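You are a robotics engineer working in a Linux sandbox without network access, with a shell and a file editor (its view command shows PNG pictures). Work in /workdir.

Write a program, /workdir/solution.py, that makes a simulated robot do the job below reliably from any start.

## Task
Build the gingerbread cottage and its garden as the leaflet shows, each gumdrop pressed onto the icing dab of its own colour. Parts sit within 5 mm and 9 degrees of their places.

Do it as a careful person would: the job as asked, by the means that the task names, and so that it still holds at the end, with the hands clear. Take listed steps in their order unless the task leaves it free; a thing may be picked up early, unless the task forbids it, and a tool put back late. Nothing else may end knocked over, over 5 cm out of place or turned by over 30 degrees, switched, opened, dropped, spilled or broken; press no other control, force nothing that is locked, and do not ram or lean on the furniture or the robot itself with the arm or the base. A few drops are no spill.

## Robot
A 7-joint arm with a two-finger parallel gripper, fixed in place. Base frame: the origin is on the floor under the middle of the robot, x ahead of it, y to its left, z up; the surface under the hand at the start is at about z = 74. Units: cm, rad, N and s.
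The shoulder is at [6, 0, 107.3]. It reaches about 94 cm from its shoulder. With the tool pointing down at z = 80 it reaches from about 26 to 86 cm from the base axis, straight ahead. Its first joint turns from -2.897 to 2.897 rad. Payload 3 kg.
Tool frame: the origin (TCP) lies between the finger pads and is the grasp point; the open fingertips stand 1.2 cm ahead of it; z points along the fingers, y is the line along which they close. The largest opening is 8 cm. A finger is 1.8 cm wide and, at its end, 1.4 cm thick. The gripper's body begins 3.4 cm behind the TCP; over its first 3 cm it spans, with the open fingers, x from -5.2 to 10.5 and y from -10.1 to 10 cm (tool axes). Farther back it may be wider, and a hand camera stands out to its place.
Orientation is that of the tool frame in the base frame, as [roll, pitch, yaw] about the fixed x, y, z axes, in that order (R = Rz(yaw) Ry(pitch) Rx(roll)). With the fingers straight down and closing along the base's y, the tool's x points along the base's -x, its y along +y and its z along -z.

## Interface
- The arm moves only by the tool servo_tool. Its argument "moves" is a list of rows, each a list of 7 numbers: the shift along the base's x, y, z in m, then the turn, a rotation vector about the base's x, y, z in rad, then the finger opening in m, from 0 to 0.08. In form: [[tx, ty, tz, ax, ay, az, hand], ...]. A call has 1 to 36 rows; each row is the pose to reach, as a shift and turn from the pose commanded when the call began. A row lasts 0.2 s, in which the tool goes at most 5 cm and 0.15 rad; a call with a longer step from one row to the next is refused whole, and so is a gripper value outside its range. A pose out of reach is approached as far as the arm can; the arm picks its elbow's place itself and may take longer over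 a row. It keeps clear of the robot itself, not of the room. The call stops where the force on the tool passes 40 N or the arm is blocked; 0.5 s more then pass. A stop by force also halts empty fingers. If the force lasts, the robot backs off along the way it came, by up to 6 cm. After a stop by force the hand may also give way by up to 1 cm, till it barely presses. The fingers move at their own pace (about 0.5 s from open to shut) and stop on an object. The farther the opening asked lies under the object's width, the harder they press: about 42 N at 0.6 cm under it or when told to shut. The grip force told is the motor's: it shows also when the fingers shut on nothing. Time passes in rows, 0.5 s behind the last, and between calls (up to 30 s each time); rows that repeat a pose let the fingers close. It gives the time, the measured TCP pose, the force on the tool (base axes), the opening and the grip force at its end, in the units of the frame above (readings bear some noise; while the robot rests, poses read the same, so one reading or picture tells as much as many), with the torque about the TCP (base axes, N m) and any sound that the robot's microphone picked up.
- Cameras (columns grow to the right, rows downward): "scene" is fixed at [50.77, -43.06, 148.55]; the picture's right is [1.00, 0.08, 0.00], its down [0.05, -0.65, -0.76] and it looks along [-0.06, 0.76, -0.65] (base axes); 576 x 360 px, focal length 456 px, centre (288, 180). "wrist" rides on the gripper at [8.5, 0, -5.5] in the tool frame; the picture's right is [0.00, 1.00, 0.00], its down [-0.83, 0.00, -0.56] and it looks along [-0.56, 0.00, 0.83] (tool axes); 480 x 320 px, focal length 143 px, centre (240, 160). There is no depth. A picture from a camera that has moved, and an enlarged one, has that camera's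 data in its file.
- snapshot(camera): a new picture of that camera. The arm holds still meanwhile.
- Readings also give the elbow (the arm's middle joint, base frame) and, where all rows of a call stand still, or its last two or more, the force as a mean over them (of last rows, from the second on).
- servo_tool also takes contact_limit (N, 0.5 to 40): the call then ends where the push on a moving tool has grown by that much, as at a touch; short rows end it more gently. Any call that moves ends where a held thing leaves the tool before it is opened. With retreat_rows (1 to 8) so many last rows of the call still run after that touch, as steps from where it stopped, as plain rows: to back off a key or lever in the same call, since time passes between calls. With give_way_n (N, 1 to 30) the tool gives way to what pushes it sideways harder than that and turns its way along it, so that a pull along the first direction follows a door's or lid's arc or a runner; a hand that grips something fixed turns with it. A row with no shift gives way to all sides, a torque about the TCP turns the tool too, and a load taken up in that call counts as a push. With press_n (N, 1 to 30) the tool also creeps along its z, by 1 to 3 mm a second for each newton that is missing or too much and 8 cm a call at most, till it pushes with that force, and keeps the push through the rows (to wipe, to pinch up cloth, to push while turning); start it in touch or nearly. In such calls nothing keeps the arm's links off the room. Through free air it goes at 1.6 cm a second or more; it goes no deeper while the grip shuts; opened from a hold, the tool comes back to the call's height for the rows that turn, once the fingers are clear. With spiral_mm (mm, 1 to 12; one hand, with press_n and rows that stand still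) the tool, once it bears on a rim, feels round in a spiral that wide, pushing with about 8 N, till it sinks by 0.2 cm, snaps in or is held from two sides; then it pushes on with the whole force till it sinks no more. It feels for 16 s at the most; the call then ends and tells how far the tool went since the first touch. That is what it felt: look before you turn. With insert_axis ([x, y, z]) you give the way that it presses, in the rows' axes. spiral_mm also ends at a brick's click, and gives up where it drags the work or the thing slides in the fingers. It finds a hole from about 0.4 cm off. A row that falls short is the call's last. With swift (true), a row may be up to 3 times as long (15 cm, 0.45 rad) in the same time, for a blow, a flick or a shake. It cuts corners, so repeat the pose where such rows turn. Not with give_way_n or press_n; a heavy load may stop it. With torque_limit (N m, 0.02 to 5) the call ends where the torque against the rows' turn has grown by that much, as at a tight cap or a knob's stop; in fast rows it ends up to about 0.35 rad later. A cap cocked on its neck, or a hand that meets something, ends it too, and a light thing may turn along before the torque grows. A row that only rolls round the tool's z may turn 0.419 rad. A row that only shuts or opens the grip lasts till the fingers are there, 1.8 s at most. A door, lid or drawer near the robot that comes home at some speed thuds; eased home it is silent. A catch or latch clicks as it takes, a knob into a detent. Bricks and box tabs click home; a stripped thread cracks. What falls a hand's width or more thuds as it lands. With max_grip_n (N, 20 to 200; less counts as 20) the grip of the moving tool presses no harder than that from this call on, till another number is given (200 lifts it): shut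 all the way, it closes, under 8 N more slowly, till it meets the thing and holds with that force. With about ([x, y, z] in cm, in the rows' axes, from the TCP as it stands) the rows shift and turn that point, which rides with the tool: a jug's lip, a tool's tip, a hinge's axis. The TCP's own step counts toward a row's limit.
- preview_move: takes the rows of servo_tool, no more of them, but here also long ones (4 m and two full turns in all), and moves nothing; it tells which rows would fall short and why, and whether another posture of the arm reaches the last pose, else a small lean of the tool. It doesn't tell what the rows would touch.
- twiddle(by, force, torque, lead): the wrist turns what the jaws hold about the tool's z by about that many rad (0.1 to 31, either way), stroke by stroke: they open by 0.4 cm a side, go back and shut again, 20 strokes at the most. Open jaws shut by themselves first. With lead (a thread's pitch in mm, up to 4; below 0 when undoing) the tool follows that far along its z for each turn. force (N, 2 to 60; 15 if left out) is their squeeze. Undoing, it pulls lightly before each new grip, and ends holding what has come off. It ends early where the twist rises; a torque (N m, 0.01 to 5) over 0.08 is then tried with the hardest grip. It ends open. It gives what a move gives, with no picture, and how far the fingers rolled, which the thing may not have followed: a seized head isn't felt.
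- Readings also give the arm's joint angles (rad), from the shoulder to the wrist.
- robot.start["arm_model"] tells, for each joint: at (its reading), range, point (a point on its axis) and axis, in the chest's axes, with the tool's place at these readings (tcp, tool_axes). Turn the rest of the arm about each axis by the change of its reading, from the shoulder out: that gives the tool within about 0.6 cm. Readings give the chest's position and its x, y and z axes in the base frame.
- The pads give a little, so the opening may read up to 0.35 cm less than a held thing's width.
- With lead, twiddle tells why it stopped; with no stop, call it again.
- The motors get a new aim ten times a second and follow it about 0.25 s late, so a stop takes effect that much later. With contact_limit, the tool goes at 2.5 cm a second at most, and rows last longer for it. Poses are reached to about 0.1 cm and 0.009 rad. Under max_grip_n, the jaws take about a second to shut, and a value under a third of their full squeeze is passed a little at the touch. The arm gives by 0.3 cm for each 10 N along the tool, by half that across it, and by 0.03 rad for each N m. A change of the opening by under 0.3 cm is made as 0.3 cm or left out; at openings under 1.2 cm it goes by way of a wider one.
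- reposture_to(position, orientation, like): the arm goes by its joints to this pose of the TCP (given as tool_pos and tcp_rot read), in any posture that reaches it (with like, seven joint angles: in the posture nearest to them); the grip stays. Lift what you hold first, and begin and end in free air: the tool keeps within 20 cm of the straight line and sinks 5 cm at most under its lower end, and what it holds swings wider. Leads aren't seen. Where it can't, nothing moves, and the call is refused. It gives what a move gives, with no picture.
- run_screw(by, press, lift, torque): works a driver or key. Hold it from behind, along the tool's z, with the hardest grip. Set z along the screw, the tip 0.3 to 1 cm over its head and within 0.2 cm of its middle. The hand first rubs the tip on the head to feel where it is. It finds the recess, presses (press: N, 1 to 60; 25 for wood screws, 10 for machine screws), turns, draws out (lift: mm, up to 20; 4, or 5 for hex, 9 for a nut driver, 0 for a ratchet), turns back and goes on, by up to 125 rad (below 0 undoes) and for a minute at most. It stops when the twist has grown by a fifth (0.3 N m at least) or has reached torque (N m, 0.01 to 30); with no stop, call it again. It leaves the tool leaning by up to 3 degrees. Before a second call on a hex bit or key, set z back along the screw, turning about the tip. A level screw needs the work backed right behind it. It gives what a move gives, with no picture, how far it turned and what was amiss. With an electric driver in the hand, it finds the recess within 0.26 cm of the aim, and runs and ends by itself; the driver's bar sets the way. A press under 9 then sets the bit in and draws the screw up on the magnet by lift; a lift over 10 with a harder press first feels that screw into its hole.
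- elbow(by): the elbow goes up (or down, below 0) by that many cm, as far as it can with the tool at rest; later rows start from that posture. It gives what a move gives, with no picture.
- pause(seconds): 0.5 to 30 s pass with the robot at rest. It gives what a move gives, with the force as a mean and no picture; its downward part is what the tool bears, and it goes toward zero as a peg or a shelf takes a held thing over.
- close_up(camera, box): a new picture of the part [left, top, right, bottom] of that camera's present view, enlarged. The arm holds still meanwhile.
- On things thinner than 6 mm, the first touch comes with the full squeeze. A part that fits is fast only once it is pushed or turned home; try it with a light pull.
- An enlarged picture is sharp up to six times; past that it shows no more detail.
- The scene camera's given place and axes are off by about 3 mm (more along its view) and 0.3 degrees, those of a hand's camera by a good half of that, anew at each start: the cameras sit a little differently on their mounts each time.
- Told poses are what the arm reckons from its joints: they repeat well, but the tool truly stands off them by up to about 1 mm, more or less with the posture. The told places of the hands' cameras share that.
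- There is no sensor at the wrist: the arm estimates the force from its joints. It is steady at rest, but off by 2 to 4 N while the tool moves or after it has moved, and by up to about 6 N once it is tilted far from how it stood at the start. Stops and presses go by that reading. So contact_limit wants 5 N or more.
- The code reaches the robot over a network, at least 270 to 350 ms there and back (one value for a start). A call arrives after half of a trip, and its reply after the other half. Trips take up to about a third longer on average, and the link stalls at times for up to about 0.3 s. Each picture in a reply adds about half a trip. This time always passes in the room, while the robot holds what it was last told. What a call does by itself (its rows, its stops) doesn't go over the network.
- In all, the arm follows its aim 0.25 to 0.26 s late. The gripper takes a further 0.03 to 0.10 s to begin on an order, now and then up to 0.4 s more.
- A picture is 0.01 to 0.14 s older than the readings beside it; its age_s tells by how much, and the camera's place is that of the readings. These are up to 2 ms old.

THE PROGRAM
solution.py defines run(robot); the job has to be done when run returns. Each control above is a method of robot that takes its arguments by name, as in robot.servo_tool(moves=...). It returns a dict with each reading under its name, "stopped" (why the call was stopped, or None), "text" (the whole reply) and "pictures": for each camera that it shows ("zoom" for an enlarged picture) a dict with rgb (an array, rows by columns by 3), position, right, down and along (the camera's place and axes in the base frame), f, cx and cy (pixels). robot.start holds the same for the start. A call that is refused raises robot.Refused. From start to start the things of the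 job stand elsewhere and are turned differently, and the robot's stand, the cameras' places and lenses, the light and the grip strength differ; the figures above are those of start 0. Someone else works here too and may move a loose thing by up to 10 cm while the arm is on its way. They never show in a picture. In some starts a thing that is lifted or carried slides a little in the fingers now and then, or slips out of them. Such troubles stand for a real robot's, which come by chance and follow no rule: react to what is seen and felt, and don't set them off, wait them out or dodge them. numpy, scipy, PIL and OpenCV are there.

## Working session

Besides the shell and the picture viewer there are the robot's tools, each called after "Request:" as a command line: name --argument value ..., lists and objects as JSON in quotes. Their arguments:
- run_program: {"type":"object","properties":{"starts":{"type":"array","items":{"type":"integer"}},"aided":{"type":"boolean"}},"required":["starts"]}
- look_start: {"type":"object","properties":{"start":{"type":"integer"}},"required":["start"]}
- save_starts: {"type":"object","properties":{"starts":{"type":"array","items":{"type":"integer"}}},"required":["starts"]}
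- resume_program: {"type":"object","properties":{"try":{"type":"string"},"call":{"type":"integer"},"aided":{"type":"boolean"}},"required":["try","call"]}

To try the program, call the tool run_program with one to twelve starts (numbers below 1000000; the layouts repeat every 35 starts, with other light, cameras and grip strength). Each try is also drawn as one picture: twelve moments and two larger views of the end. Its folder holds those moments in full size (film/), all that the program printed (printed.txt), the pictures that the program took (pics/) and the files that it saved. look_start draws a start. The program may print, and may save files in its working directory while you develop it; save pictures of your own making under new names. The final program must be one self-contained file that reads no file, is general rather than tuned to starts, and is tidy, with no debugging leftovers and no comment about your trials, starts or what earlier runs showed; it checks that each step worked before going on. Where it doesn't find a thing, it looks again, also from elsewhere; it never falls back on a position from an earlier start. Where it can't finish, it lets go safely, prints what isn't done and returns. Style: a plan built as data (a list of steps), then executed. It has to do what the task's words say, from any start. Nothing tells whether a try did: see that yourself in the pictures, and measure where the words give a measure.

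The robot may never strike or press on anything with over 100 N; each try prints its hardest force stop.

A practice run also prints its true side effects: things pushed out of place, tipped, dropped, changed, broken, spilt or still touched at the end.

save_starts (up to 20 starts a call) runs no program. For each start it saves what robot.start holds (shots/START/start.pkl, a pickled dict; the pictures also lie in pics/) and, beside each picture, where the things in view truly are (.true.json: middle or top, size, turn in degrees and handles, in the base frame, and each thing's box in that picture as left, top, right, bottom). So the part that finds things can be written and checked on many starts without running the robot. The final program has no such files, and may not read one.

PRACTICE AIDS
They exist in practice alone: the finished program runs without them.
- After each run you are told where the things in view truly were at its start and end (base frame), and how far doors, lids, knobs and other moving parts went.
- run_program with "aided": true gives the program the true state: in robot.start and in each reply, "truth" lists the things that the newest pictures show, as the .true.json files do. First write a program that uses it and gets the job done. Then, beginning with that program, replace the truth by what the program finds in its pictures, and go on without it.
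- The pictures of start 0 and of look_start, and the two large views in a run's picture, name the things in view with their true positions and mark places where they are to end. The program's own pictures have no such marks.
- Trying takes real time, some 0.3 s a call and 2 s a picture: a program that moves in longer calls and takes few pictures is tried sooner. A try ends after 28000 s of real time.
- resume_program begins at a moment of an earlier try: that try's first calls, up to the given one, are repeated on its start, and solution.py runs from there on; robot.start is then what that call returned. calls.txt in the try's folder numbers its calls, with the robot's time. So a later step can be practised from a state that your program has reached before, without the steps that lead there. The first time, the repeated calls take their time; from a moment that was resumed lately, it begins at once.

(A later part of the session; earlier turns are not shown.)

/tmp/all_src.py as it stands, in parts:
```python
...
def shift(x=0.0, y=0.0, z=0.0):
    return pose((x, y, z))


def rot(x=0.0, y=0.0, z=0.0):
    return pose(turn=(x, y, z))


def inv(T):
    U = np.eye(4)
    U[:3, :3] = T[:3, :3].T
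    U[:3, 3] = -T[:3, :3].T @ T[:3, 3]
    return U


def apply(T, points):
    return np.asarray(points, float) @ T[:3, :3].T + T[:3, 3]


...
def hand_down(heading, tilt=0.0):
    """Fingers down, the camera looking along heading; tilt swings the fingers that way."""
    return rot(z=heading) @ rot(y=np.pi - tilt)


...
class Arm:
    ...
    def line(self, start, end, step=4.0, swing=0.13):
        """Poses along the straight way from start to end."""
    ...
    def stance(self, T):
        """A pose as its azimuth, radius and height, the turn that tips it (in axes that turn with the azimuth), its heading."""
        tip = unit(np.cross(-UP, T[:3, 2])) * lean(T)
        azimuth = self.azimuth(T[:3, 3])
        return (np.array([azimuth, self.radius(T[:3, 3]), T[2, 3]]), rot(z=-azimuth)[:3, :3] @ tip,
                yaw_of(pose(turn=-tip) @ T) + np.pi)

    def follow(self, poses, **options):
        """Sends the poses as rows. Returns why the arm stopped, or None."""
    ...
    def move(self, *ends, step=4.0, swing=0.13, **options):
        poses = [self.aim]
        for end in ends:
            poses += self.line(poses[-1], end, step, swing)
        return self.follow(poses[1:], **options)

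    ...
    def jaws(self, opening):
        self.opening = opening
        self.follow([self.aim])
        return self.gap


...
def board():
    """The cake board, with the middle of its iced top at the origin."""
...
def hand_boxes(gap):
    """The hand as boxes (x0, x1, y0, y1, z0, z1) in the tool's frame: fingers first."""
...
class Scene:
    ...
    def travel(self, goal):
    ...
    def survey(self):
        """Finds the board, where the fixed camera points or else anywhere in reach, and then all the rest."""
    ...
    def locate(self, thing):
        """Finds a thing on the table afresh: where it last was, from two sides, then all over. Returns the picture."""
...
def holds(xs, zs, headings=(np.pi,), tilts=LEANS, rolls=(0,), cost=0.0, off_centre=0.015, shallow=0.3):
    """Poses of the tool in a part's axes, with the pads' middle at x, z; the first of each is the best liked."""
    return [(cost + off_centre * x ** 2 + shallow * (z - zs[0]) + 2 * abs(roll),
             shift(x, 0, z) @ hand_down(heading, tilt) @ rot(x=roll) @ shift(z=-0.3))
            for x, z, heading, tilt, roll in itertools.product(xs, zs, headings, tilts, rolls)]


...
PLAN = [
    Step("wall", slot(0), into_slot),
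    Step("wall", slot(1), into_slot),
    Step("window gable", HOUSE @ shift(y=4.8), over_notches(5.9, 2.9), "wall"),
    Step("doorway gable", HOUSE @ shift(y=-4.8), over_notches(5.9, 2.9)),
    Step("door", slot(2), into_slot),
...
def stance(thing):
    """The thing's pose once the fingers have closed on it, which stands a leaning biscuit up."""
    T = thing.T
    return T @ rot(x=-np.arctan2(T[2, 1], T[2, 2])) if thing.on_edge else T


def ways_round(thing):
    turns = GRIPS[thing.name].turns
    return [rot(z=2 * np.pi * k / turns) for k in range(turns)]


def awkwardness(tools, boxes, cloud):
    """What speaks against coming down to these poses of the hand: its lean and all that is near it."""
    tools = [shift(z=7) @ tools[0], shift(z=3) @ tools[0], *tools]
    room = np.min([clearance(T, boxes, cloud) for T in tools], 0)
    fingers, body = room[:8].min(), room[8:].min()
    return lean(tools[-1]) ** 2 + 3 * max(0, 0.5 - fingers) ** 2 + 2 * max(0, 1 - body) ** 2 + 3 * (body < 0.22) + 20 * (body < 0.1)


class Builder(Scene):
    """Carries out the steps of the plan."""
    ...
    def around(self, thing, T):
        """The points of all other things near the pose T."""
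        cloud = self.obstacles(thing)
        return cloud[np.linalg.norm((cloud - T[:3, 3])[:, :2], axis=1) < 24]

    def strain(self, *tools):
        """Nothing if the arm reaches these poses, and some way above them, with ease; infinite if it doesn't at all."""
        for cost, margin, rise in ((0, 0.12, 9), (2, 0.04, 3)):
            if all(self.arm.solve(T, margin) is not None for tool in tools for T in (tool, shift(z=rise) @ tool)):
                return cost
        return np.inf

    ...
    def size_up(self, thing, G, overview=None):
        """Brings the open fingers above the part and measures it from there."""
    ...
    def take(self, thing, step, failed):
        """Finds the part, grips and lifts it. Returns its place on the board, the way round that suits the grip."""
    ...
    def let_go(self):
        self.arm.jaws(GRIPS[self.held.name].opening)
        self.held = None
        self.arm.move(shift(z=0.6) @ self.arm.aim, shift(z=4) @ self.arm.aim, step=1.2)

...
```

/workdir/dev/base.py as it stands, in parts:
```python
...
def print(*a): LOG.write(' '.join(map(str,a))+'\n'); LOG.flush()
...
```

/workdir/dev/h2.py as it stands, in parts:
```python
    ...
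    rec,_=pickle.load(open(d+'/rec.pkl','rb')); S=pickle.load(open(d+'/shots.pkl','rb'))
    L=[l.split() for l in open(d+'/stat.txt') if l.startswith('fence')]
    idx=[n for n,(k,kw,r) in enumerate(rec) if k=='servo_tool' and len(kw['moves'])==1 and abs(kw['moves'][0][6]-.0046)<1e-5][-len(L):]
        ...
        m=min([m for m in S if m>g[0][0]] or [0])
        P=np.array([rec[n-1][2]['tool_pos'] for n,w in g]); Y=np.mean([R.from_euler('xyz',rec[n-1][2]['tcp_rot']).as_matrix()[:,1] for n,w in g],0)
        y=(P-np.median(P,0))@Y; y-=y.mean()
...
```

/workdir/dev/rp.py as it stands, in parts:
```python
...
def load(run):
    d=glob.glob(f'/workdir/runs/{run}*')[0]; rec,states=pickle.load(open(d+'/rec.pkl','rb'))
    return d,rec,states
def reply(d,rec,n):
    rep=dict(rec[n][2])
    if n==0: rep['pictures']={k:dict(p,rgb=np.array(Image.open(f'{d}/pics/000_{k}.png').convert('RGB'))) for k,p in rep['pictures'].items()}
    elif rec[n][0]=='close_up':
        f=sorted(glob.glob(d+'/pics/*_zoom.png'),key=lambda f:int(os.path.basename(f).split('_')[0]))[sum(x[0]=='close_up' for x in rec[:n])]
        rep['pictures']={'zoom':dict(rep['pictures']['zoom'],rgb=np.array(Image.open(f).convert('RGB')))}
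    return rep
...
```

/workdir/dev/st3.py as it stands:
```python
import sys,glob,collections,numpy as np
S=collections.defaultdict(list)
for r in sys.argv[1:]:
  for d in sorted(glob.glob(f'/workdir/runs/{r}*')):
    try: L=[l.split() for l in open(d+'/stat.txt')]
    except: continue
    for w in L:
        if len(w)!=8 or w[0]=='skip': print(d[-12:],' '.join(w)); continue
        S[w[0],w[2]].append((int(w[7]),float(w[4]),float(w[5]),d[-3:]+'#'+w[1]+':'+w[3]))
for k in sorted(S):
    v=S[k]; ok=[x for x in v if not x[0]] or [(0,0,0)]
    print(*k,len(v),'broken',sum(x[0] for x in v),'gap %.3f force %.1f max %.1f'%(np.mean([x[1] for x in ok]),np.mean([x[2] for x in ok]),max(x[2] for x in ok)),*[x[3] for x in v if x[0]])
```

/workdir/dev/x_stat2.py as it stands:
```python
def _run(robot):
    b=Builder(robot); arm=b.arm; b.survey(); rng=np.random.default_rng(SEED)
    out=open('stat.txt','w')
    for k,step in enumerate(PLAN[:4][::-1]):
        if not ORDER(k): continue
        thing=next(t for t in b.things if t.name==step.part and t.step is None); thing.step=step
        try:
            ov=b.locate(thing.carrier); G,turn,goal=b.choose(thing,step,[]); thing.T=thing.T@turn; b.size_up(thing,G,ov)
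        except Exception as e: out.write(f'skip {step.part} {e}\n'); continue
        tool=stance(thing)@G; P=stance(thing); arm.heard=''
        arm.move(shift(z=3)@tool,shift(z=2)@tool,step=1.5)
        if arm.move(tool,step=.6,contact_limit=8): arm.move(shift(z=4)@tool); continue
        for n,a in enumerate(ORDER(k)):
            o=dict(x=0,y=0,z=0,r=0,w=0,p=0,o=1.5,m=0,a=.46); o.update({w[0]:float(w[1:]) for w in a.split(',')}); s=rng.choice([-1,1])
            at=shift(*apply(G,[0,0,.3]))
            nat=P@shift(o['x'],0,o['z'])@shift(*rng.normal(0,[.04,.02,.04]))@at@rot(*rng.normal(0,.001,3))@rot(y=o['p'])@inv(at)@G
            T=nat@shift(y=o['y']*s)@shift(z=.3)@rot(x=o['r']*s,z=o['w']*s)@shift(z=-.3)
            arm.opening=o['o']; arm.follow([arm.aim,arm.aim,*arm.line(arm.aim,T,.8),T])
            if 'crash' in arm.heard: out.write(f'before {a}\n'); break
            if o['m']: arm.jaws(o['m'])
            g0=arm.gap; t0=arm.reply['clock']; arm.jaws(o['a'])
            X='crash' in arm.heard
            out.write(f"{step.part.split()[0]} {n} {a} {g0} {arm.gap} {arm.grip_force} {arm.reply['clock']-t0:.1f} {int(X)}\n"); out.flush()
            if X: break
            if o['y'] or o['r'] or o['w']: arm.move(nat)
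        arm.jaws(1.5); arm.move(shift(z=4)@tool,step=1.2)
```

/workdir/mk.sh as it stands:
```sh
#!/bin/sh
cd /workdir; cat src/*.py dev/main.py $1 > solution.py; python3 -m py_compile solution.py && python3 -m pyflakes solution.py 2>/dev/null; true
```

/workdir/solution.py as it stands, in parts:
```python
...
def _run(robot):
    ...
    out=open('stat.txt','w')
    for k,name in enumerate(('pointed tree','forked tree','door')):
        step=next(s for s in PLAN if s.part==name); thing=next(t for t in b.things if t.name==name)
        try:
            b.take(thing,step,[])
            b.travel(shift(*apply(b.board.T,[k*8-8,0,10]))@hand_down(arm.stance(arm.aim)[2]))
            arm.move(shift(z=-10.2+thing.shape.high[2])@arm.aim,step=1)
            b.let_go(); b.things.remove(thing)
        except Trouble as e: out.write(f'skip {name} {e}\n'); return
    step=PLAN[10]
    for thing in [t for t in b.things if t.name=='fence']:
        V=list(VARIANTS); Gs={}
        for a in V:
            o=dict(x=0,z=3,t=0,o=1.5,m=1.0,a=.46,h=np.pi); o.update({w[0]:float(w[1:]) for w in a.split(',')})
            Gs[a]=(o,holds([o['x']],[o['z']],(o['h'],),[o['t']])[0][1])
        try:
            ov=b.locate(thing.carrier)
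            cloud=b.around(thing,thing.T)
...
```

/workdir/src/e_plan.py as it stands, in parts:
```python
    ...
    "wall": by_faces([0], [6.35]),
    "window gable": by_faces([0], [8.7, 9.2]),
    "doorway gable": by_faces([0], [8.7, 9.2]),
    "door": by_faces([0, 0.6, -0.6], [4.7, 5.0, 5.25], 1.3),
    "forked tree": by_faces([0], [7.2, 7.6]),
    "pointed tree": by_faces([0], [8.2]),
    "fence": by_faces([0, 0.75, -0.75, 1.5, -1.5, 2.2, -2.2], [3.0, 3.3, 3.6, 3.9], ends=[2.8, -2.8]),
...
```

```bash
cd /workdir/dev && cat > h3.py <<'E'
import pickle,glob,sys,collections,numpy as np
S=collections.defaultdict(list)
for d in sorted(glob.glob('/workdir/runs/*')):
    try: rec,_=pickle.load(open(d+'/rec.pkl','rb'))
    except Exception: continue
    prev=None;mg=None;heard=False
    for n,(k,kw,r) in enumerate(rec):
        if 'max_grip_n' in kw: mg=kw['max_grip_n']
        if k=='servo_tool':
            a=round(kw['moves'][-1][6]*100,3)
            if prev and a<prev[0]-.01 and a<2.0 and prev[0]<3.5 and (r['finger_force']>.6 or 'crash' in r['text']) and len(kw['moves'])<=3:
                S[(mg if mg!=200 else None) or 0,round(prev[0],2),a].append((r['finger_gap'],r['finger_force'],'crash' in r['text'],r['clock']-prev[1]))
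            prev=(a,r['clock'])
for k in sorted(S):
    v=np.array(S[k]); ok=v[v[:,2]==0]
    if len(v)>=4 and k[2]>0 or k[0]:
        print(k,len(v),'X',int(v[:,2].sum()),*(('gap',np.percentile(ok[:,0],[5,50,95]).round(2),'F',np.percentile(ok[:,1],[5,50,95,100]).round(0),'t',np.percentile(ok[:,3],[5,50,95]).round(1)) if len(ok) else ()),'| Fx',np.percentile(v[v[:,2]==1,1],[10,50,90]).round(0) if v[:,2].any() else '')
E
python3 h3.py
```

```text
(0, 0.6, 0.1) 8 X 0 gap [0. 0. 0.] F [20. 24. 35. 35.] t [1.1 1.2 1.3] | Fx 
(0, 0.6, 0.15) 4 X 0 gap [0. 0. 0.] F [19. 27. 35. 35.] t [1.  1.2 1.3] | Fx 
(0, 0.6, 0.2) 4 X 4 | Fx [ 0.  8. 21.]
(0, 0.6, 0.3) 8 X 8 | Fx [ 0. 14. 28.]
(0, 1.0, 0.35) 22 X 8 gap [0.57 0.57 0.59] F [10. 11. 15. 20.] t [1.  1.2 1.7] | Fx [14. 21. 23.]
(0, 1.0, 0.38) 5 X 0 gap [0.61 0.61 0.61] F [10. 23. 23. 23.] t [1.  1.2 1.7] | Fx 
(0, 1.0, 0.4) 5 X 0 gap [0.61 0.61 0.61] F [4. 5. 7. 8.] t [1.  1.2 1.2] | Fx 
(0, 1.0, 0.42) 7 X 2 gap [0.61 0.61 0.61] F [4. 4. 5. 5.] t [1.1 1.1 1.2] | Fx [23. 27. 32.]
(0, 1.0, 0.44) 15 X 0 gap [0.6  0.6  0.61] F [ 5.  6. 14. 14.] t [1.1 1.2 1.3] | Fx 
(0, 1.0, 0.46) 1188 X 32 gap [0.58 0.6  0.61] F [ 4.  7.  9. 10.] t [1.  1.2 1.3] | Fx [ 1. 20. 38.]
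(0, 1.0, 0.485) 44 X 9 gap [0.59 0.6  0.61] F [4. 5. 8. 9.] t [1.2 1.4 1.6] | Fx [ 0.  0. 21.]
(0, 1.0, 0.56) 29 X 6 gap [0.58 0.59 0.6 ] F [1. 2. 5. 5.] t [1.2 1.4 5.9] | Fx [ 9. 19. 25.]
(0, 1.1, 0.46) 15 X 0 gap [0.59 0.6  0.61] F [5. 6. 8. 8.] t [1.1 1.2 1.4] | Fx 
(0, 1.1, 0.48) 125 X 11 gap [0.58 0.59 0.6 ] F [ 6.  6.  8. 10.] t [1.  1.2 1.4] | Fx [ 5. 20. 35.]
(0, 1.1, 0.5) 5 X 0 gap [0.61 0.61 0.61] F [5. 5. 5. 5.] t [1.1 1.2 1.4] | Fx 
(0, 1.2, 0.46) 23 X 1 gap [0.59 0.6  0.6 ] F [6. 8. 9. 9.] t [1.  1.2 1.3] | Fx [38. 38. 38.]
(0, 1.2, 0.49) 40 X 0 gap [0.61 0.61 0.61] F [5. 5. 6. 6.] t [1.1 1.3 1.4] | Fx 
(0, 1.3, 0.46) 80 X 0 gap [0.55 0.59 0.6 ] F [ 4.  5.  9. 10.] t [1.  1.2 1.4] | Fx 
(0, 1.4, 0.46) 22 X 0 gap [0.6 0.6 0.6] F [ 5.  8.  9. 10.] t [1.  1.3 1.4] | Fx 
(0, 1.4, 0.49) 38 X 1 gap [0.61 0.61 0.61] F [4. 5. 6. 6.] t [1.2 1.3 1.4] | Fx [0. 0. 0.]
(0, 1.45, 0.46) 20 X 0 gap [0.6 0.6 0.6] F [ 5.  7. 10. 10.] t [1.1 1.3 1.5] | Fx 
(0, 1.5, 0.46) 682 X 23 gap [0.57 0.6  0.61] F [ 4.  6.  9. 18.] t [1.  1.2 1.4] | Fx [ 0.  0. 34.]
(0, 1.5, 0.49) 31 X 1 gap [0.61 0.61 0.61] F [4. 5. 6. 6.] t [1.1 1.3 1.5] | Fx [38. 38. 38.]
(0, 1.5, 0.5) 20 X 0 gap [0.6 0.6 0.6] F [5. 7. 9. 9.] t [1.1 1.3 1.4] | Fx 
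(0, 1.5, 0.6) 4 X 0 gap [0.55 0.61 0.61] F [ 1.  1. 18. 21.] t [1.1 1.3 1.3] | Fx 
(0, 1.55, 0.46) 20 X 0 gap [0.6 0.6 0.6] F [ 5.  7.  9. 10.] t [1.1 1.3 1.4] | Fx 
(0, 1.6, 0.46) 62 X 0 gap [0.57 0.6  0.61] F [ 5.  8. 10. 10.] t [1.1 1.2 1.3] | Fx 
(0, 1.6, 0.49) 48 X 1 gap [0.6  0.61 0.61] F [5. 5. 9. 9.] t [1.1 1.3 1.4] | Fx [0. 0. 0.]
(0, 1.8, 0.46) 22 X 2 gap [0.6 0.6 0.6] F [ 5.  7.  9. 10.] t [1.2 1.3 1.4] | Fx [ 2. 12. 21.]
(0, 2.2, 0.46) 20 X 0 gap [0.6 0.6 0.6] F [ 5.  7. 10. 10.] t [1.2 1.3 1.3] | Fx 
(0, 2.4, 1.2) 60 X 0 gap [1.31 1.33 1.36] F [ 4.  6.  8. 10.] t [1.2 1.3 1.8] | Fx 
(0, 2.5, 1.44) 118 X 0 gap [1.65 1.66 1.68] F [ 5.  9. 14. 18.] t [1.  1.3 1.5] | Fx 
(0, 3.2, 1.75) 177 X 0 gap [1.92 1.95 2.  ] F [ 4. 10. 15. 20.] t [1.1 1.4 1.6] | Fx 
(20, 0.6, 0.0) 2 X 2 | Fx [20. 22. 23.]
(20, 0.6, 0.15) 3 X 2 gap [0.54 0.54 0.54] F [21. 21. 21. 21.] t [1. 1. 1.] | Fx [ 6. 14. 22.]
(20, 1.5, 0.0) 8 X 8 | Fx [14. 21. 26.]
```

```bash
cd /workdir && cat > dev/x_fence.py <<'E'

def _run(robot):
    b=Builder(robot); arm=b.arm; b.survey(); rng=np.random.default_rng(int(robot.start['tool_pos'][0]*100)+SEED)
    out=open('stat.txt','w')
    def bench(thing,V,reps):
        Gs={}; V=list(V)
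        for a in V:
            o=dict(x=0,z=3,t=0,o=1.5,m=1.0,a=.46,h=np.pi,w=0,r=0,y=0,k=0); o.update({w[0]:float(w[1:]) for w in a.split(',')})
            Gs[a]=(o,holds([o['x']],[o['z']],(o['h'],),[o['t']])[0][1])
        try:
            ov=b.locate(thing.carrier)
            cloud=b.around(thing,thing.T)
            def one(T): return b.strain(T)+awkwardness([T],hand_boxes(1.5),cloud)
            thing.T=thing.T@min(ways_round(thing),key=lambda turn: sum(min(9,one(stance(thing)@turn@G)) for _,G in Gs.values()))
            V=[a for a in V if one(stance(thing)@Gs[a][1])<4.5]
            G=Gs[V[0]][1]; b.size_up(thing,G,ov)
        except Exception as e: out.write(f'skip {thing.name} {e}\n'); return
        tool=stance(thing)@G; arm.heard=''
        arm.move(shift(z=3)@tool,shift(z=2)@tool,step=1.5)
        if arm.move(tool,step=.6,contact_limit=8): arm.move(shift(z=4)@tool); return
        P=stance(thing); n=0; X=False
        for rep in range(reps):
          for a in rng.permutation(V):
            o,G=Gs[a]; at=shift(*apply(G,[0,0,.3])); s=rng.choice([-1,1])
            nat=P@shift(*rng.normal(0,[.05,.03,.04]))@at@rot(*rng.normal(0,.002,3))@inv(at)@G
            T=nat@shift(y=o['y']*s)@shift(z=.3)@rot(x=o['r']*s,z=o['w']*s)@shift(z=-.3)
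            arm.opening=o['o']; arm.follow([arm.aim,arm.aim,*arm.line(arm.aim,T,.8),T])
            if 'crash' in arm.heard: out.write(f'before {a}\n'); X=True; break
            if o['m']: arm.jaws(o['m'])
            g0=arm.gap; t0=arm.reply['clock']; CLOSE(arm,o)
            X='crash' in arm.heard
            out.write(f"{thing.name.split()[0]} {n} {a} {g0} {arm.gap} {arm.grip_force} {arm.reply['clock']-t0:.1f} {int(X)}\n"); out.flush(); n+=1
            if X: break
            if o['y'] or o['r'] or o['w']: arm.move(nat)
          if X: break
        arm.jaws(1.5); arm.move(shift(z=4)@arm.aim,step=1.2)
    for name in ('wall','window gable','doorway gable','pointed tree','forked tree','door','fence'):
        for thing in [t for t in b.things if t.name==name]:
            if name in VARIANTS: bench(thing,VARIANTS[name],REPS)
            k=('pointed tree','forked tree','door').index(name) if name in ('pointed tree','forked tree','door') else None
            if k is None or 'fence' not in VARIANTS: continue
            try:
                if 'crash' not in arm.heard or name not in VARIANTS:
                    b.take(thing,next(s for s in PLAN if s.part==name),[])
                    b.travel(shift(*apply(b.board.T,[k*8-8,0,10]))@hand_down(arm.stance(arm.aim)[2]))
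                    arm.move(shift(z=-10.2+thing.shape.high[2])@arm.aim,step=1)
                    b.let_go()
                b.things.remove(thing)
            except Trouble as e: out.write(f'skip {name} {e}\n'); return
def CLOSE(arm,o): arm.jaws(o['a'])
SEED=0
E
cat > /tmp/x.py <<'E'
REPS=10
SEQ=['m.8','m.9','o1.3,m0','m.84,a.52','m.78,a.44']
VARIANTS={'fence':['x.75,z3,t.45,'+s for s in SEQ],'wall':['z7.25,'+s for s in SEQ]}
E
./mk.sh "dev/x_fence.py /tmp/x.py"
```

```text
(no output)
```

Request:
run_program --starts '[173,174,176]' --aided true

```text
start 173: the program ran to its end; ended at 470 s after 278 calls; force stops 0; side effects: gb wall0 broken; gb fence0 broken; gb wall1 broken; picture: runs/105_start173/film.png
truly, at the start (base frame, cm): iced cake board middle [33.3, 48.0, 75.1], turned -45.0 degrees; gingerbread side wall middle [18.3, 72.5, 78.2], turned 35.0 degrees; doorway gable middle [13.9, 78.7, 79.7], turned 35.0 degrees; gingerbread roof panel middle [7.4, 59.2, 75.0], turned -180.0 degrees; gingerbread fence middle [52.2, 34.9, 76.9], turned 47.0 degrees; gingerbread side wall middle [20.5, 69.4, 78.2], turned 35.0 degrees; window gable middle [16.1, 75.6, 79.7], turned 35.0 degrees; gingerbread roof panel middle [-4.3, 71.4, 75.0], turned 53.0 degrees; gingerbread fence middle [54.8, 32.5, 76.9], turned 47.0 degrees; forked tree half middle [62.6, 25.0, 78.8], turned 47.0 degrees; pointed tree half middle [60.0, 27.5, 79.1], turned 47.0 degrees; red gingerbread door middle [57.4, 30.0, 77.3], turned 47.0 degrees; wafer roll middle [74.2, 27.8, 74.7], turned -107.0 degrees; red gumdrop middle [72.2, 19.1, 75.0], turned -156.0 degrees; yellow gumdrop middle [33.5, 19.5, 75.0], turned 76.0 degrees; green gumdrop middle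 [40.6, 29.8, 75.0], turned 139.0 degrees
truly, at the end (base frame, cm): iced cake board middle [33.3, 48.0, 75.1], turned -45.0 degrees; gingerbread side wall middle [346.8, -1661.6, -5996.6], turned 35.0 degrees; doorway gable middle [13.9, 78.7, 79.7], turned 35.0 degrees; gingerbread roof panel middle [7.4, 59.2, 75.0], turned -180.0 degrees; gingerbread fence middle [134.7, -1873.8, -5997.9], turned 46.0 degrees; gingerbread side wall middle [64.0, -1944.5, -5996.6], turned 35.0 degrees; window gable middle [16.1, 75.6, 79.7], turned 35.0 degrees; gingerbread roof panel middle [-4.3, 71.4, 75.0], turned 53.0 degrees; gingerbread fence middle [54.7, 32.5, 76.9], turned 47.0 degrees; forked tree half middle [32.0, 46.5, 80.0], turned 47.0 degrees; pointed tree half middle [27.9, 53.8, 80.3], turned 47.0 degrees; red gingerbread door middle [39.1, 42.3, 78.6], turned 46.0 degrees; wafer roll middle [74.2, 27.8, 74.7], turned -107.0 degrees; red gumdrop middle [72.2, 19.1, 75.0], turned -156.0 degrees; yellow gumdrop middle [33.5, 19.5, 75.0], turned 76.0 degrees; green gumdrop middle [40.6, 29.8, 75.0], turned 139.0 degrees

start 174: the program ran to its end; ended at 286 s after 153 calls; force stops 0; side effects: gb wall0 broken; gb fence0 broken; gb wall1 broken; gb fence1 broken; picture: runs/105_start174/film.png
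truly, at the start (base frame, cm): iced cake board middle [39.9, 38.8, 75.1], turned -131.0 degrees; gingerbread side wall middle [29.7, 62.1, 78.2], turned 58.0 degrees; doorway gable middle [23.2, 66.1, 79.7], turned 58.0 degrees; gingerbread roof panel middle [14.5, 50.3, 75.0], turned -84.0 degrees; gingerbread fence middle [67.0, 32.0, 76.9], turned 52.0 degrees; gingerbread side wall middle [32.9, 60.1, 78.2], turned 58.0 degrees; window gable middle [26.5, 64.1, 79.7], turned 58.0 degrees; gingerbread roof panel middle [10.3, 75.9, 75.0], turned 150.0 degrees; gingerbread fence middle [69.8, 29.8, 76.9], turned 52.0 degrees; forked tree half middle [78.3, 23.2, 78.8], turned 52.0 degrees; pointed tree half middle [75.5, 25.4, 79.1], turned 52.0 degrees; red gingerbread door middle [72.6, 27.6, 77.3], turned 52.0 degrees; wafer roll middle [72.1, 6.7, 74.7], turned -45.0 degrees; red gumdrop middle [63.1, 38.9, 75.0], turned 96.0 degrees; yellow gumdrop middle [49.1, 24.3, 75.2], turned 162.0 degrees; green gumdrop middle [52.6, 13.3, 75.0], turned 136.0 degrees
truly, at the end (base frame, cm): iced cake board middle [39.9, 38.8, 75.1], turned -131.0 degrees; gingerbread side wall middle [357.1, -1665.2, -5996.6], turned 58.0 degrees; doorway gable middle [23.2, 66.1, 79.7], turned 58.0 degrees; gingerbread roof panel middle [14.5, 50.3, 75.0], turned -84.0 degrees; gingerbread fence middle [67.0, 32.0, 76.9], turned 52.0 degrees; gingerbread side wall middle [74.3, -1948.1, -5996.6], turned 58.0 degrees; window gable middle [26.5, 64.1, 79.7], turned 58.0 degrees; gingerbread roof panel middle [10.3, 75.9, 75.0], turned 150.0 degrees; gingerbread fence middle [-137.9, -2160.2, -5997.9], turned 52.0 degrees; forked tree half middle [38.5, 36.9, 80.0], turned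 53.0 degrees; pointed tree half middle [45.3, 44.8, 80.3], turned 53.0 degrees; wafer roll middle [72.1, 6.7, 74.7], turned -45.0 degrees; red gumdrop middle [63.1, 38.9, 75.0], turned 96.0 degrees; yellow gumdrop middle [49.1, 24.3, 75.2], turned 162.0 degrees; purple gumdrop middle [68.7, 11.4, 75.0], turned -22.0 degrees; narrow slotted block middle [72.7, 27.6, 75.0], turned -38.0 degrees

start 176: the program ran to its end; ended at 492 s after 282 calls; force stops 0; side effects: gb wall0 broken; gb fence0 broken; gb fence1 broken; picture: runs/105_start176/film.png
truly, at the start (base frame, cm): iced cake board middle [43.9, 35.8, 75.1], turned -44.0 degrees; gingerbread side wall middle [25.5, 57.0, 78.2], turned 28.0 degrees; doorway gable middle [21.9, 63.7, 79.7], turned 28.0 degrees; gingerbread roof panel middle [14.3, 45.2, 75.0], turned 66.0 degrees; gingerbread fence middle [63.3, 28.0, 76.9], turned 40.0 degrees; gingerbread side wall middle [27.3, 53.7, 78.2], turned 28.0 degrees; window gable middle [23.7, 60.3, 79.7], turned 28.0 degrees; gingerbread roof panel middle [6.8, 67.4, 75.0], turned 138.0 degrees; gingerbread fence middle [65.6, 25.3, 76.9], turned 40.0 degrees; forked tree half middle [72.6, 17.0, 78.8], turned 40.0 degrees; pointed tree half middle [70.3, 19.8, 79.1], turned 40.0 degrees; red gingerbread door middle [67.9, 22.5, 77.3], turned 40.0 degrees; wafer roll middle [87.9, 15.0, 74.7], turned 24.0 degrees; red gumdrop middle [38.1, 14.2, 75.0], turned 81.0 degrees; yellow gumdrop middle [50.2, 8.4, 75.5], turned 123.0 degrees; green gumdrop middle [67.8, 9.4, 75.0], turned 149.0 degrees
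truly, at the end (base frame, cm): iced cake board middle [43.9, 35.8, 75.1], turned -44.0 degrees; gingerbread side wall middle [357.4, -1672.2, -5996.6], turned 29.0 degrees; doorway gable middle [21.9, 63.7, 79.7], turned 28.0 degrees; gingerbread roof panel middle [14.3, 45.2, 75.0], turned 66.0 degrees; gingerbread fence middle [145.3, -1884.4, -5997.9], turned 40.0 degrees; gingerbread side wall middle [27.3, 53.6, 78.2], turned 29.0 degrees; window gable middle [23.7, 60.3, 79.7], turned 28.0 degrees; gingerbread roof panel middle [6.8, 67.4, 75.0], turned 138.0 degrees; gingerbread fence middle [-137.5, -2167.3, -5997.9], turned 40.0 degrees; forked tree half middle [39.8, 37.7, 76.3], turned 36.0 degrees; pointed tree half middle [35.8, 45.6, 76.3], turned 30.0 degrees; red gingerbread door middle [49.6, 30.0, 78.6], turned 40.0 degrees; wafer roll middle [87.9, 15.0, 74.7], turned 24.0 degrees; green gumdrop middle [67.8, 9.4, 75.0], turned 149.0 degrees; purple gumdrop middle [29.7, 27.2, 75.0], turned -100.0 degrees; narrow slotted block middle [67.9, 22.5, 75.0], turned -50.0 degrees
```

```bash
cd /workdir && python3 dev/st3.py 105
```

```text
fence x.75,z3,t.45,m.78,a.44 13 broken 0 gap 0.610 force 5.3 max 8.1
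fence x.75,z3,t.45,m.8 14 broken 1 gap 0.610 force 5.1 max 8.3 174#5:0.8
fence x.75,z3,t.45,m.84,a.52 15 broken 4 gap 0.610 force 4.1 max 23.9 173#1:0.81 174#0:0.8 176#3:0.81 176#4:0.81
fence x.75,z3,t.45,m.9 14 broken 0 gap 0.610 force 5.2 max 8.7
fence x.75,z3,t.45,o1.3,m0 12 broken 0 gap 0.610 force 5.0 max 8.1
wall z7.25,m.78,a.44 14 broken 1 gap 0.562 force 4.2 max 6.9 174#6:0.74
wall z7.25,m.8 13 broken 0 gap 0.550 force 10.0 max 23.6
wall z7.25,m.84,a.52 15 broken 0 gap 0.562 force 7.6 max 22.7
wall z7.25,m.9 13 broken 1 gap 0.539 force 12.0 max 23.3 176#2:0.96
wall z7.25,o1.3,m0 15 broken 3 gap 0.534 force 12.2 max 23.1 173#3:1.25 173#3:1.28 174#1:1.34
```

```bash
cd /workdir && for s in 173 174 176; do echo "== $s"; awk '{sub("x.75,z3,t.45,","",$3); sub("z7.25,","",$3); printf "%s %s %s>%s F%s t%s%s | ", substr($1,1,1),$3,$4,$5,$6,$7,($8==1?" XXX":""); if (NR%4==0) print ""}' runs/105_start$s/stat.txt | head -17; echo; done
```

```text
== 173
w m.9 0.99>0.58 F4.9 t1.3 | w m.84,a.52 0.78>0.58 F1.1 t1.5 | w m.8 0.78>0.55 F4.9 t1.5 | w o1.3,m0 1.25>0.43 F0.1 t2.2 XXX | 
w m.8 0.81>0.58 F3.8 t1.3 | w m.84,a.52 0.75>0.58 F2.3 t1.6 | w m.78,a.44 0.78>0.58 F5.1 t1.5 | w o1.3,m0 1.28>0.41 F0.0 t1.7 XXX | 
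f m.8 0.81>0.61 F4.9 t1.3 | f m.78,a.44 0.81>0.61 F5.1 t1.6 | f m.84,a.52 0.81>0.61 F2.7 t1.5 | f o1.3,m0 1.3>0.61 F4.5 t1.2 | 
f m.9 0.99>0.61 F4.8 t1.1 | f m.8 0.81>0.61 F4.8 t1.6 | f m.84,a.52 0.81>0.61 F2.3 t1.6 | f m.9 0.99>0.61 F5.2 t1.1 | 
f m.78,a.44 0.81>0.61 F6.7 t1.2 | f o1.3,m0 1.3>0.61 F5.2 t1.3 | f m.84,a.52 0.81>0.61 F1.8 t1.6 | f m.8 0.81>0.61 F4.3 t1.6 | 
f o1.3,m0 1.3>0.61 F4.1 t1.1 | f m.9 0.99>0.61 F4.3 t1.4 | f m.78,a.44 0.81>0.61 F4.9 t1.5 | f m.84,a.52 0.81>0.61 F2.2 t1.5 | 
f o1.3,m0 1.3>0.61 F5.1 t1.2 | f m.8 0.81>0.61 F4.6 t1.6 | f m.9 0.99>0.61 F4.6 t1.3 | f m.78,a.44 0.81>0.61 F6.3 t1.2 | 
f m.8 0.81>0.61 F4.4 t1.3 | f m.84,a.52 0.81>0.61 F0.1 t1.3 | f o1.3,m0 1.3>0.61 F4.9 t1.3 | f m.9 0.99>0.61 F5.6 t1.3 | 
f m.78,a.44 0.81>0.61 F5.1 t1.6 | f o1.3,m0 1.3>0.61 F4.9 t1.3 | f m.84,a.52 0.81>0.61 F2.4 t1.6 | f m.9 0.99>0.61 F4.9 t1.3 | 
f m.78,a.44 0.81>0.61 F4.1 t1.5 | f m.8 0.81>0.61 F3.9 t1.3 | f m.9 0.99>0.61 F5.2 t1.1 | f m.8 0.81>0.61 F5.0 t1.6 | 
f o1.3,m0 1.3>0.61 F4.6 t1.1 | f m.84,a.52 0.81>0.61 F2.8 t2.0 | f m.78,a.44 0.81>0.61 F6.0 t1.6 | f m.9 0.99>0.61 F4.5 t1.1 | 
f m.78,a.44 0.81>0.61 F5.1 t1.6 | f m.84,a.52 0.81>0.61 F23.9 t2.0 | f m.8 0.81>0.61 F4.9 t1.5 | f o1.3,m0 1.3>0.61 F4.6 t1.3 | 
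f m.8 0.81>0.61 F4.7 t2.1 | f m.78,a.44 0.81>0.61 F3.7 t1.6 | f o1.3,m0 1.3>0.61 F4.3 t1.0 | f m.84,a.52 0.81>0.61 F0.0 t1.5 | 
f m.9 0.99>0.61 F5.1 t1.3 | f o1.3,m0 1.3>0.61 F4.5 t1.2 | f m.8 0.81>0.61 F5.6 t1.6 | f m.84,a.52 0.81>0.61 F2.2 t1.8 | 
f m.9 0.99>0.61 F5.1 t1.2 | f m.78,a.44 0.81>0.61 F4.9 t1.6 | f m.9 0.99>0.61 F5.0 t1.3 | f m.84,a.52 0.81>0.67 F23.9 t1.6 XXX | 

== 174
w o1.3,m0 1.22>0.54 F6.4 t1.2 | w m.9 0.9>0.54 F7.1 t1.5 | w m.78,a.44 0.7>0.54 F5.5 t1.5 | w m.8 0.7>0.58 F6.9 t1.2 | 
w m.84,a.52 0.93>0.58 F4.6 t1.4 | w m.84,a.52 0.93>0.58 F5.0 t1.4 | w m.78,a.44 0.74>0.38 F0.0 t1.8 XXX | w m.78,a.44 0.8>0.54 F6.9 t1.5 | 
w o1.3,m0 1.34>0.38 F0.1 t1.2 XXX | f m.84,a.52 0.8>0.64 F20.7 t1.5 XXX | f m.84,a.52 0.8>0.61 F4.2 t1.6 | f o1.3,m0 1.31>0.61 F8.1 t1.2 | 
f m.8 0.8>0.61 F8.3 t1.5 | f m.9 0.99>0.61 F8.7 t1.3 | f m.78,a.44 0.8>0.61 F8.1 t1.4 | f m.8 0.8>0.61 F8.3 t1.5 XXX | 

== 176
w m.8 0.81>0.58 F4.2 t1.2 | w o1.3,m0 1.28>0.49 F22.4 t1.0 | w m.84,a.52 0.81>0.49 F21.2 t1.5 | w m.78,a.44 0.81>0.58 F3.5 t1.6 | 
w m.9 0.96>0.49 F22.4 t1.5 | w o1.3,m0 1.3>0.58 F4.1 t1.5 | w m.84,a.52 0.75>0.58 F2.4 t1.6 | w m.8 0.75>0.49 F23.0 t1.4 | 
w m.9 0.99>0.58 F4.5 t1.2 | w m.78,a.44 0.75>0.55 F3.9 t1.6 | w m.78,a.44 0.75>0.58 F3.8 t2.0 | w o1.3,m0 1.28>0.49 F23.1 t1.2 | 
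w m.8 0.81>0.58 F4.1 t1.2 | w m.9 0.93>0.49 F23.3 t1.9 | w m.84,a.52 0.81>0.58 F2.9 t1.5 | w m.8 0.75>0.49 F23.6 t1.3 | 
w m.9 0.99>0.58 F4.1 t1.3 | w o1.3,m0 1.28>0.49 F22.9 t1.4 | w m.84,a.52 0.81>0.52 F22.1 t1.5 | w m.78,a.44 0.81>0.58 F3.7 t1.6 | 
w m.78,a.44 0.75>0.55 F3.6 t1.5 | w m.9 0.93>0.49 F23.0 t1.4 | w m.84,a.52 0.81>0.49 F22.7 t1.6 | w o1.3,m0 1.3>0.58 F4.2 t1.2 | 
w m.8 0.75>0.49 F22.8 t1.5 | w m.8 0.81>0.58 F4.7 t1.2 | w m.84,a.52 0.93>0.58 F2.4 t1.5 | w m.78,a.44 0.78>0.55 F3.2 t1.6 | 
w o1.3,m0 1.28>0.49 F22.8 t1.2 | w m.9 0.99>0.58 F4.0 t1.2 | w m.78,a.44 0.75>0.58 F3.3 t1.6 | w m.9 0.96>0.49 F22.9 t1.6 | 
w m.84,a.52 0.81>0.61 F0.1 t1.2 | w m.8 0.84>0.58 F2.5 t1.5 | w o1.3,m0 1.28>0.55 F5.0 t1.2 | w m.8 0.72>0.58 F2.8 t1.5 | 
w o1.3,m0 1.28>0.55 F4.9 t1.2 | w m.9 0.93>0.58 F3.0 t1.4 | w m.84,a.52 0.75>0.58 F1.7 t1.5 | w m.78,a.44 0.78>0.58 F4.9 t1.3 | 
w m.78,a.44 0.72>0.55 F3.5 t1.5 | w m.9 0.93>0.58 F2.2 t1.5 | w m.8 0.75>0.49 F23.1 t1.6 | w m.84,a.52 0.81>0.49 F22.3 t1.6 | 
w o1.3,m0 1.3>0.58 F4.3 t1.2 | w o1.3,m0 1.28>0.49 F22.7 t1.5 | w m.84,a.52 0.81>0.61 F0.2 t1.2 | w m.78,a.44 0.81>0.55 F3.5 t1.5 | 
w m.9 0.93>0.49 F23.2 t1.4 | w m.8 0.81>0.58 F3.8 t1.5 | w o1.3,m0 1.19>0.58 F4.0 t1.3 | w m.84,a.52 0.75>0.58 F2.5 t1.6 | 
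w m.9 0.96>0.41 F0.0 t1.5 XXX | f m.9 0.99>0.61 F4.2 t1.3 | f m.78,a.44 0.81>0.61 F4.3 t1.6 | f m.8 0.81>0.61 F4.7 t1.6 | 
f m.84,a.52 0.81>0.52 F22.4 t1.5 XXX | f m.78,a.44 0.81>0.61 F4.7 t1.6 | f o1.3,m0 1.3>0.61 F5.2 t1.3 | f m.9 0.99>0.61 F4.9 t1.2 | 
f m.8 0.81>0.61 F5.7 t1.5 | f m.84,a.52 0.81>0.72 F20.4 t1.6 XXX | 
```

```bash
cd /workdir && cat dev/x_scan.py | head -30; ls runs/*/scan* runs/*/*.txt 2>/dev/null | grep -v -E "log.txt|printed|calls|stat.txt" | head -20; ls dev; for r in 044 048; do for d in runs/${r}*; do echo $d; head -c 1500 $d/printed.txt; done; done
```

```text
import numpy as np
def run(robot):
    t=[robot.start['clock']]; X=[False]; p0=np.array(robot.start['tool_pos']); r0=np.array(robot.start['tcp_rot'])
    def rep(tag,a,show):
        X[0]|='crash' in a['text']
        if show or X[0]: print(f"{tag}",*np.round((np.array(a['tool_pos'])-p0)*100).astype(int),f"{a['finger_gap']}/{a['finger_force']:.0f}{'X' if X[0] else ''}",end=' |')
        t[0]=a['clock']
    def j(o,d=(0,0,0,0,0,0),show=False,tag='',**k): rep(tag,robot.servo_tool(moves=[[d[0]/100,d[1]/100,d[2]/100,*d[3:],o/100]],**k),show)
    now=np.zeros(6)
    for tag in P.split():
        p=np.zeros(6)
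        for w in tag.split(','): p['xyzabc'.index(w[0])]=float(w[1:])
        j(1.5); j(1.5,p-now); now=p; j(1.0); j(.46,show=True,tag=tag+':')
        if X[0]: return
an.py
an2.py
an3.py
an4.py
an5.py
an6.py
b1.py
b2.py
b3.py
b4.py
base.py
c1.py
c2.py
cal1.py
cal2.py
cal3.py
ch.py
ch2.py
col1.py
d1.py
d2.py
d3.py
ds.py
e1.py
e2.py
e3.py
e_tmp.py
ed.py
f1.py
f2.py
first2.py
g1.py
g2.py
g3.py
g4.py
g5.py
g6.py
g7.py
g8.py
h1.py
h2.py
h3.py
hook.py
j1.py
j2.py
j3.py
j4.py
k1.py
l1.py
l2.py
lib.py
main.py
mkres.py
mont.py
o1.py
o2.py
o3.py
o4.py
p1.py
p2.py
p3.py
p4.py
p5.py
p6.py
p7.py
p8.py
q1.py
r1.py
r2.py
r3.py
res.sh
rp.py
s1.py
s2.py
s3.py
s4.py
s5.py
sl.py
st.py
st2.py
st3.py
sum.py
t1.py
t2.py
t3.py
t4.py
t5.py
t6.py
tools.py
tr.py
v1.py
var.txt
w1.py
w2.py
w3.py
x_air.py
x_bend.py
x_bend2.py
x_drift.py
x_fence.py
x_grip.py
x_miss.py
x_miss2.py
x_press.py
x_push.py
x_rack.py
x_replay.py
x_replay2.py
x_scan.py
x_stat.py
x_stat2.py
x_touch.py
x_whip.py
z1.py
z2.py
z3.py
runs/044_start63
None
7.47 18.6
None [-0.26 -0.08 -0.03] [-0.6 -0.2  0. ]
None [-0.53 -0.24 -0.02] [-1.3 -0.3  1.6]
None [-0.77 -0.36 -0.01] [-1.3 -1.2  0.8]
None [-1.06 -0.51 -0.03] [-0.5 -1.7  0.4]
[-1.03 -0.51 -0.  ]
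runs/048_start114
(1.5, 0.76) .80>.40 .80>.40 .80>.38* | (1.5, 0.8) .80>.40* .80>.40* .80*>.40 | (1.5, 0.84) .80*>.40 .80>.40 .80>.40* | (1.5, 0.88) .80>.40* .80>.40* .80>.53* | (1.5, 0.92) 1.01>.40 1.01>.40* 1.01>.40 | (1.5, 1.0) >1.01>.40 1.01>.40 1.01*>.40 | (0.8,) .80>.38* .80>.40* .80>.40 | (0.85,) .80>.40* .80>.40* .80>.38 | (0.9,) 1.01>.40 1.01>.40 1.01>.40 | (1.0,) 1.01>.40 1.01>.40 1.01>.40 | (1.1,) 1.09>.40 1.09>.40 1.09>.40 | (1.2,) 1.20>.40 1.20>.40 1.20>.40 | (1.3,) 1.30>.40 1.30>.40 1.30>.40 | (1.5,) 1.49>.40 1.49>.40 1.49>.40 | runs/048_start119
(1.5, 0.76) .79>.39* .79>.40* .79>.39 | (1.5, 0.8) .79>.40 .79>.51* .79>.40* | (1.5, 0.84) .79>.40 .79>.40 .79>.51* | (1.5, 0.88) .79>.39 .79>.40* .79>.40* | (1.5, 0.92) 1.00>.40 1.00>.40 1.00>.40 | (1.5, 1.0) >1.00>.40 1.00>.40 1.00>.40 | (0.8,) .79*>.40* .79*>.40 .79>.40* | (0.85,) .79*>.40* .79>.40* .79>.40* | (0.9,) 1.00>.40 1.00>.40 1.00>.40 | (1.0,) 1.00>.40 1.00>.40 1.00>.40 | (1.1,) 1.09>.40 1.09>.40 1.09>.40 | (1.2,) 1.20>.40 1.20>.40 1.20>.40 | (1.3,) 1.30>.40 1.30>.40 1.30>.40 | (1.5,) 1.50>.40 1.50>.40 1.50>.40 | runs/048_start123
(1.5, 0.76) .79>.40 .79>.40* .79>.40* | (1.5, 0.8) .79>.51* .79>.51* .79>.40 | (1.5, 0.84) .79>.51* .79>.40 .79>.36* | (1.5, 0.88) .79>.51* .79>.40 .79>.40 | (1.5, 0.92) 1.00>.40 >1.00>.40 1.00>.40 | (1.5, 1.0) 1.00>.40 1.00>.40 1.00>.40 | (0.8,) .79>.38 .79*>.40* .79>.40* | (0.85,) .79>.40* .79>.40* .79>.40* | (0.9,) 1.00>.40 1.00>.40 1.00>.40 | (1.0,) 1.00>.40 1.00>.40 1.00>.40 | (1.1,) 1.09>.40 1.09>.40 1.09>.40 | (1.2,) 1.20>.40 1.20>.40 1.20>.40 | (1.3,) 1.30>.40* 1.30>.40 1.30>.40 | (1.5,) 1.50>.40 1.50>.40 1.50>.40 | 
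```

```bash
cd /workdir && cat > solution.py <<'E'
def run(robot):
    out=open('stat.txt','w'); t=[0]
    def j(o):
        a=robot.servo_tool(moves=[[0,0,0,0,0,0,o/100]]); d=a['clock']-t[0]; t[0]=a['clock']; return a['finger_gap'],d
    for pre in (1.0,1.1,1.2,1.3,1.4,1.5,1.7):
        for ask in (.40,.43,.46,.48,.50,.52,.54,.56,.58):
            out.write(f'\n{pre} {ask}:')
            for k in range(4):
                j(0); 
                if pre in (1.0,1.2,1.4): j(pre+.5)
                g0,_=j(pre); g,d=j(ask); out.write(f' {g0:.2f}>{g:.2f}/{d:.1f}')
    j(8); out.write(f'\nfrom open {j(1.5)} {j(1.0)} {j(.46)}')
    for o in (7.9,7.5,7.85,5.05,3.33,2.0,2.05,2.14,2.26,1.74): out.write(f'\n8>{o} {j(8)} {j(o)} {j(1.5)} {j(1.0)}')
    out.close()
E
```

```text
(no output)
```

Request:
run_program --starts '[176]' --aided true

```text
start 176: the program ran to its end; ended at 1104 s after 908 calls; force stops 0; side effects: none; picture: runs/106_start176/film.png
truly, at the start (base frame, cm): iced cake board middle [43.9, 35.8, 75.1], turned -44.0 degrees; gingerbread side wall middle [25.5, 57.0, 78.2], turned 28.0 degrees; doorway gable middle [21.9, 63.7, 79.7], turned 28.0 degrees; gingerbread roof panel middle [14.3, 45.2, 75.0], turned 66.0 degrees; gingerbread fence middle [63.3, 28.0, 76.9], turned 40.0 degrees; gingerbread side wall middle [27.3, 53.7, 78.2], turned 28.0 degrees; window gable middle [23.7, 60.3, 79.7], turned 28.0 degrees; gingerbread roof panel middle [6.8, 67.4, 75.0], turned 138.0 degrees; gingerbread fence middle [65.6, 25.3, 76.9], turned 40.0 degrees; forked tree half middle [72.6, 17.0, 78.8], turned 40.0 degrees; pointed tree half middle [70.3, 19.8, 79.1], turned 40.0 degrees; red gingerbread door middle [67.9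, 22.5, 77.3], turned 40.0 degrees; wafer roll middle [87.9, 15.0, 74.7], turned 24.0 degrees; red gumdrop middle [38.1, 14.2, 75.0], turned 81.0 degrees; yellow gumdrop middle [50.2, 8.4, 75.5], turned 123.0 degrees; green gumdrop middle [67.8, 9.4, 75.0], turned 149.0 degrees
truly, at the end (base frame, cm): iced cake board middle [43.9, 35.8, 75.1], turned -44.0 degrees; gingerbread side wall middle [25.5, 57.0, 78.2], turned 28.0 degrees; doorway gable middle [21.9, 63.7, 79.7], turned 28.0 degrees; gingerbread roof panel middle [14.3, 45.2, 75.0], turned 66.0 degrees; gingerbread fence middle [63.3, 28.0, 76.9], turned 40.0 degrees; gingerbread side wall middle [27.3, 53.7, 78.2], turned 28.0 degrees; window gable middle [23.7, 60.3, 79.7], turned 28.0 degrees; gingerbread roof panel middle [6.8, 67.4, 75.0], turned 138.0 degrees; gingerbread fence middle [65.6, 25.3, 76.9], turned 40.0 degrees; forked tree half middle [72.6, 17.0, 78.8], turned 40.0 degrees; pointed tree half middle [70.3, 19.8, 79.1], turned 40.0 degrees; red gingerbread door middle [67.9, 22.5, 77.3], turned 40.0 degrees; wafer roll middle [87.9, 15.0, 74.7], turned 24.0 degrees; red gumdrop middle [38.1, 14.2, 75.0], turned 81.0 degrees; yellow gumdrop middle [50.2, 8.4, 75.5], turned 123.0 degrees; green gumdrop middle [67.8, 9.4, 75.0], turned 149.0 degrees
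```

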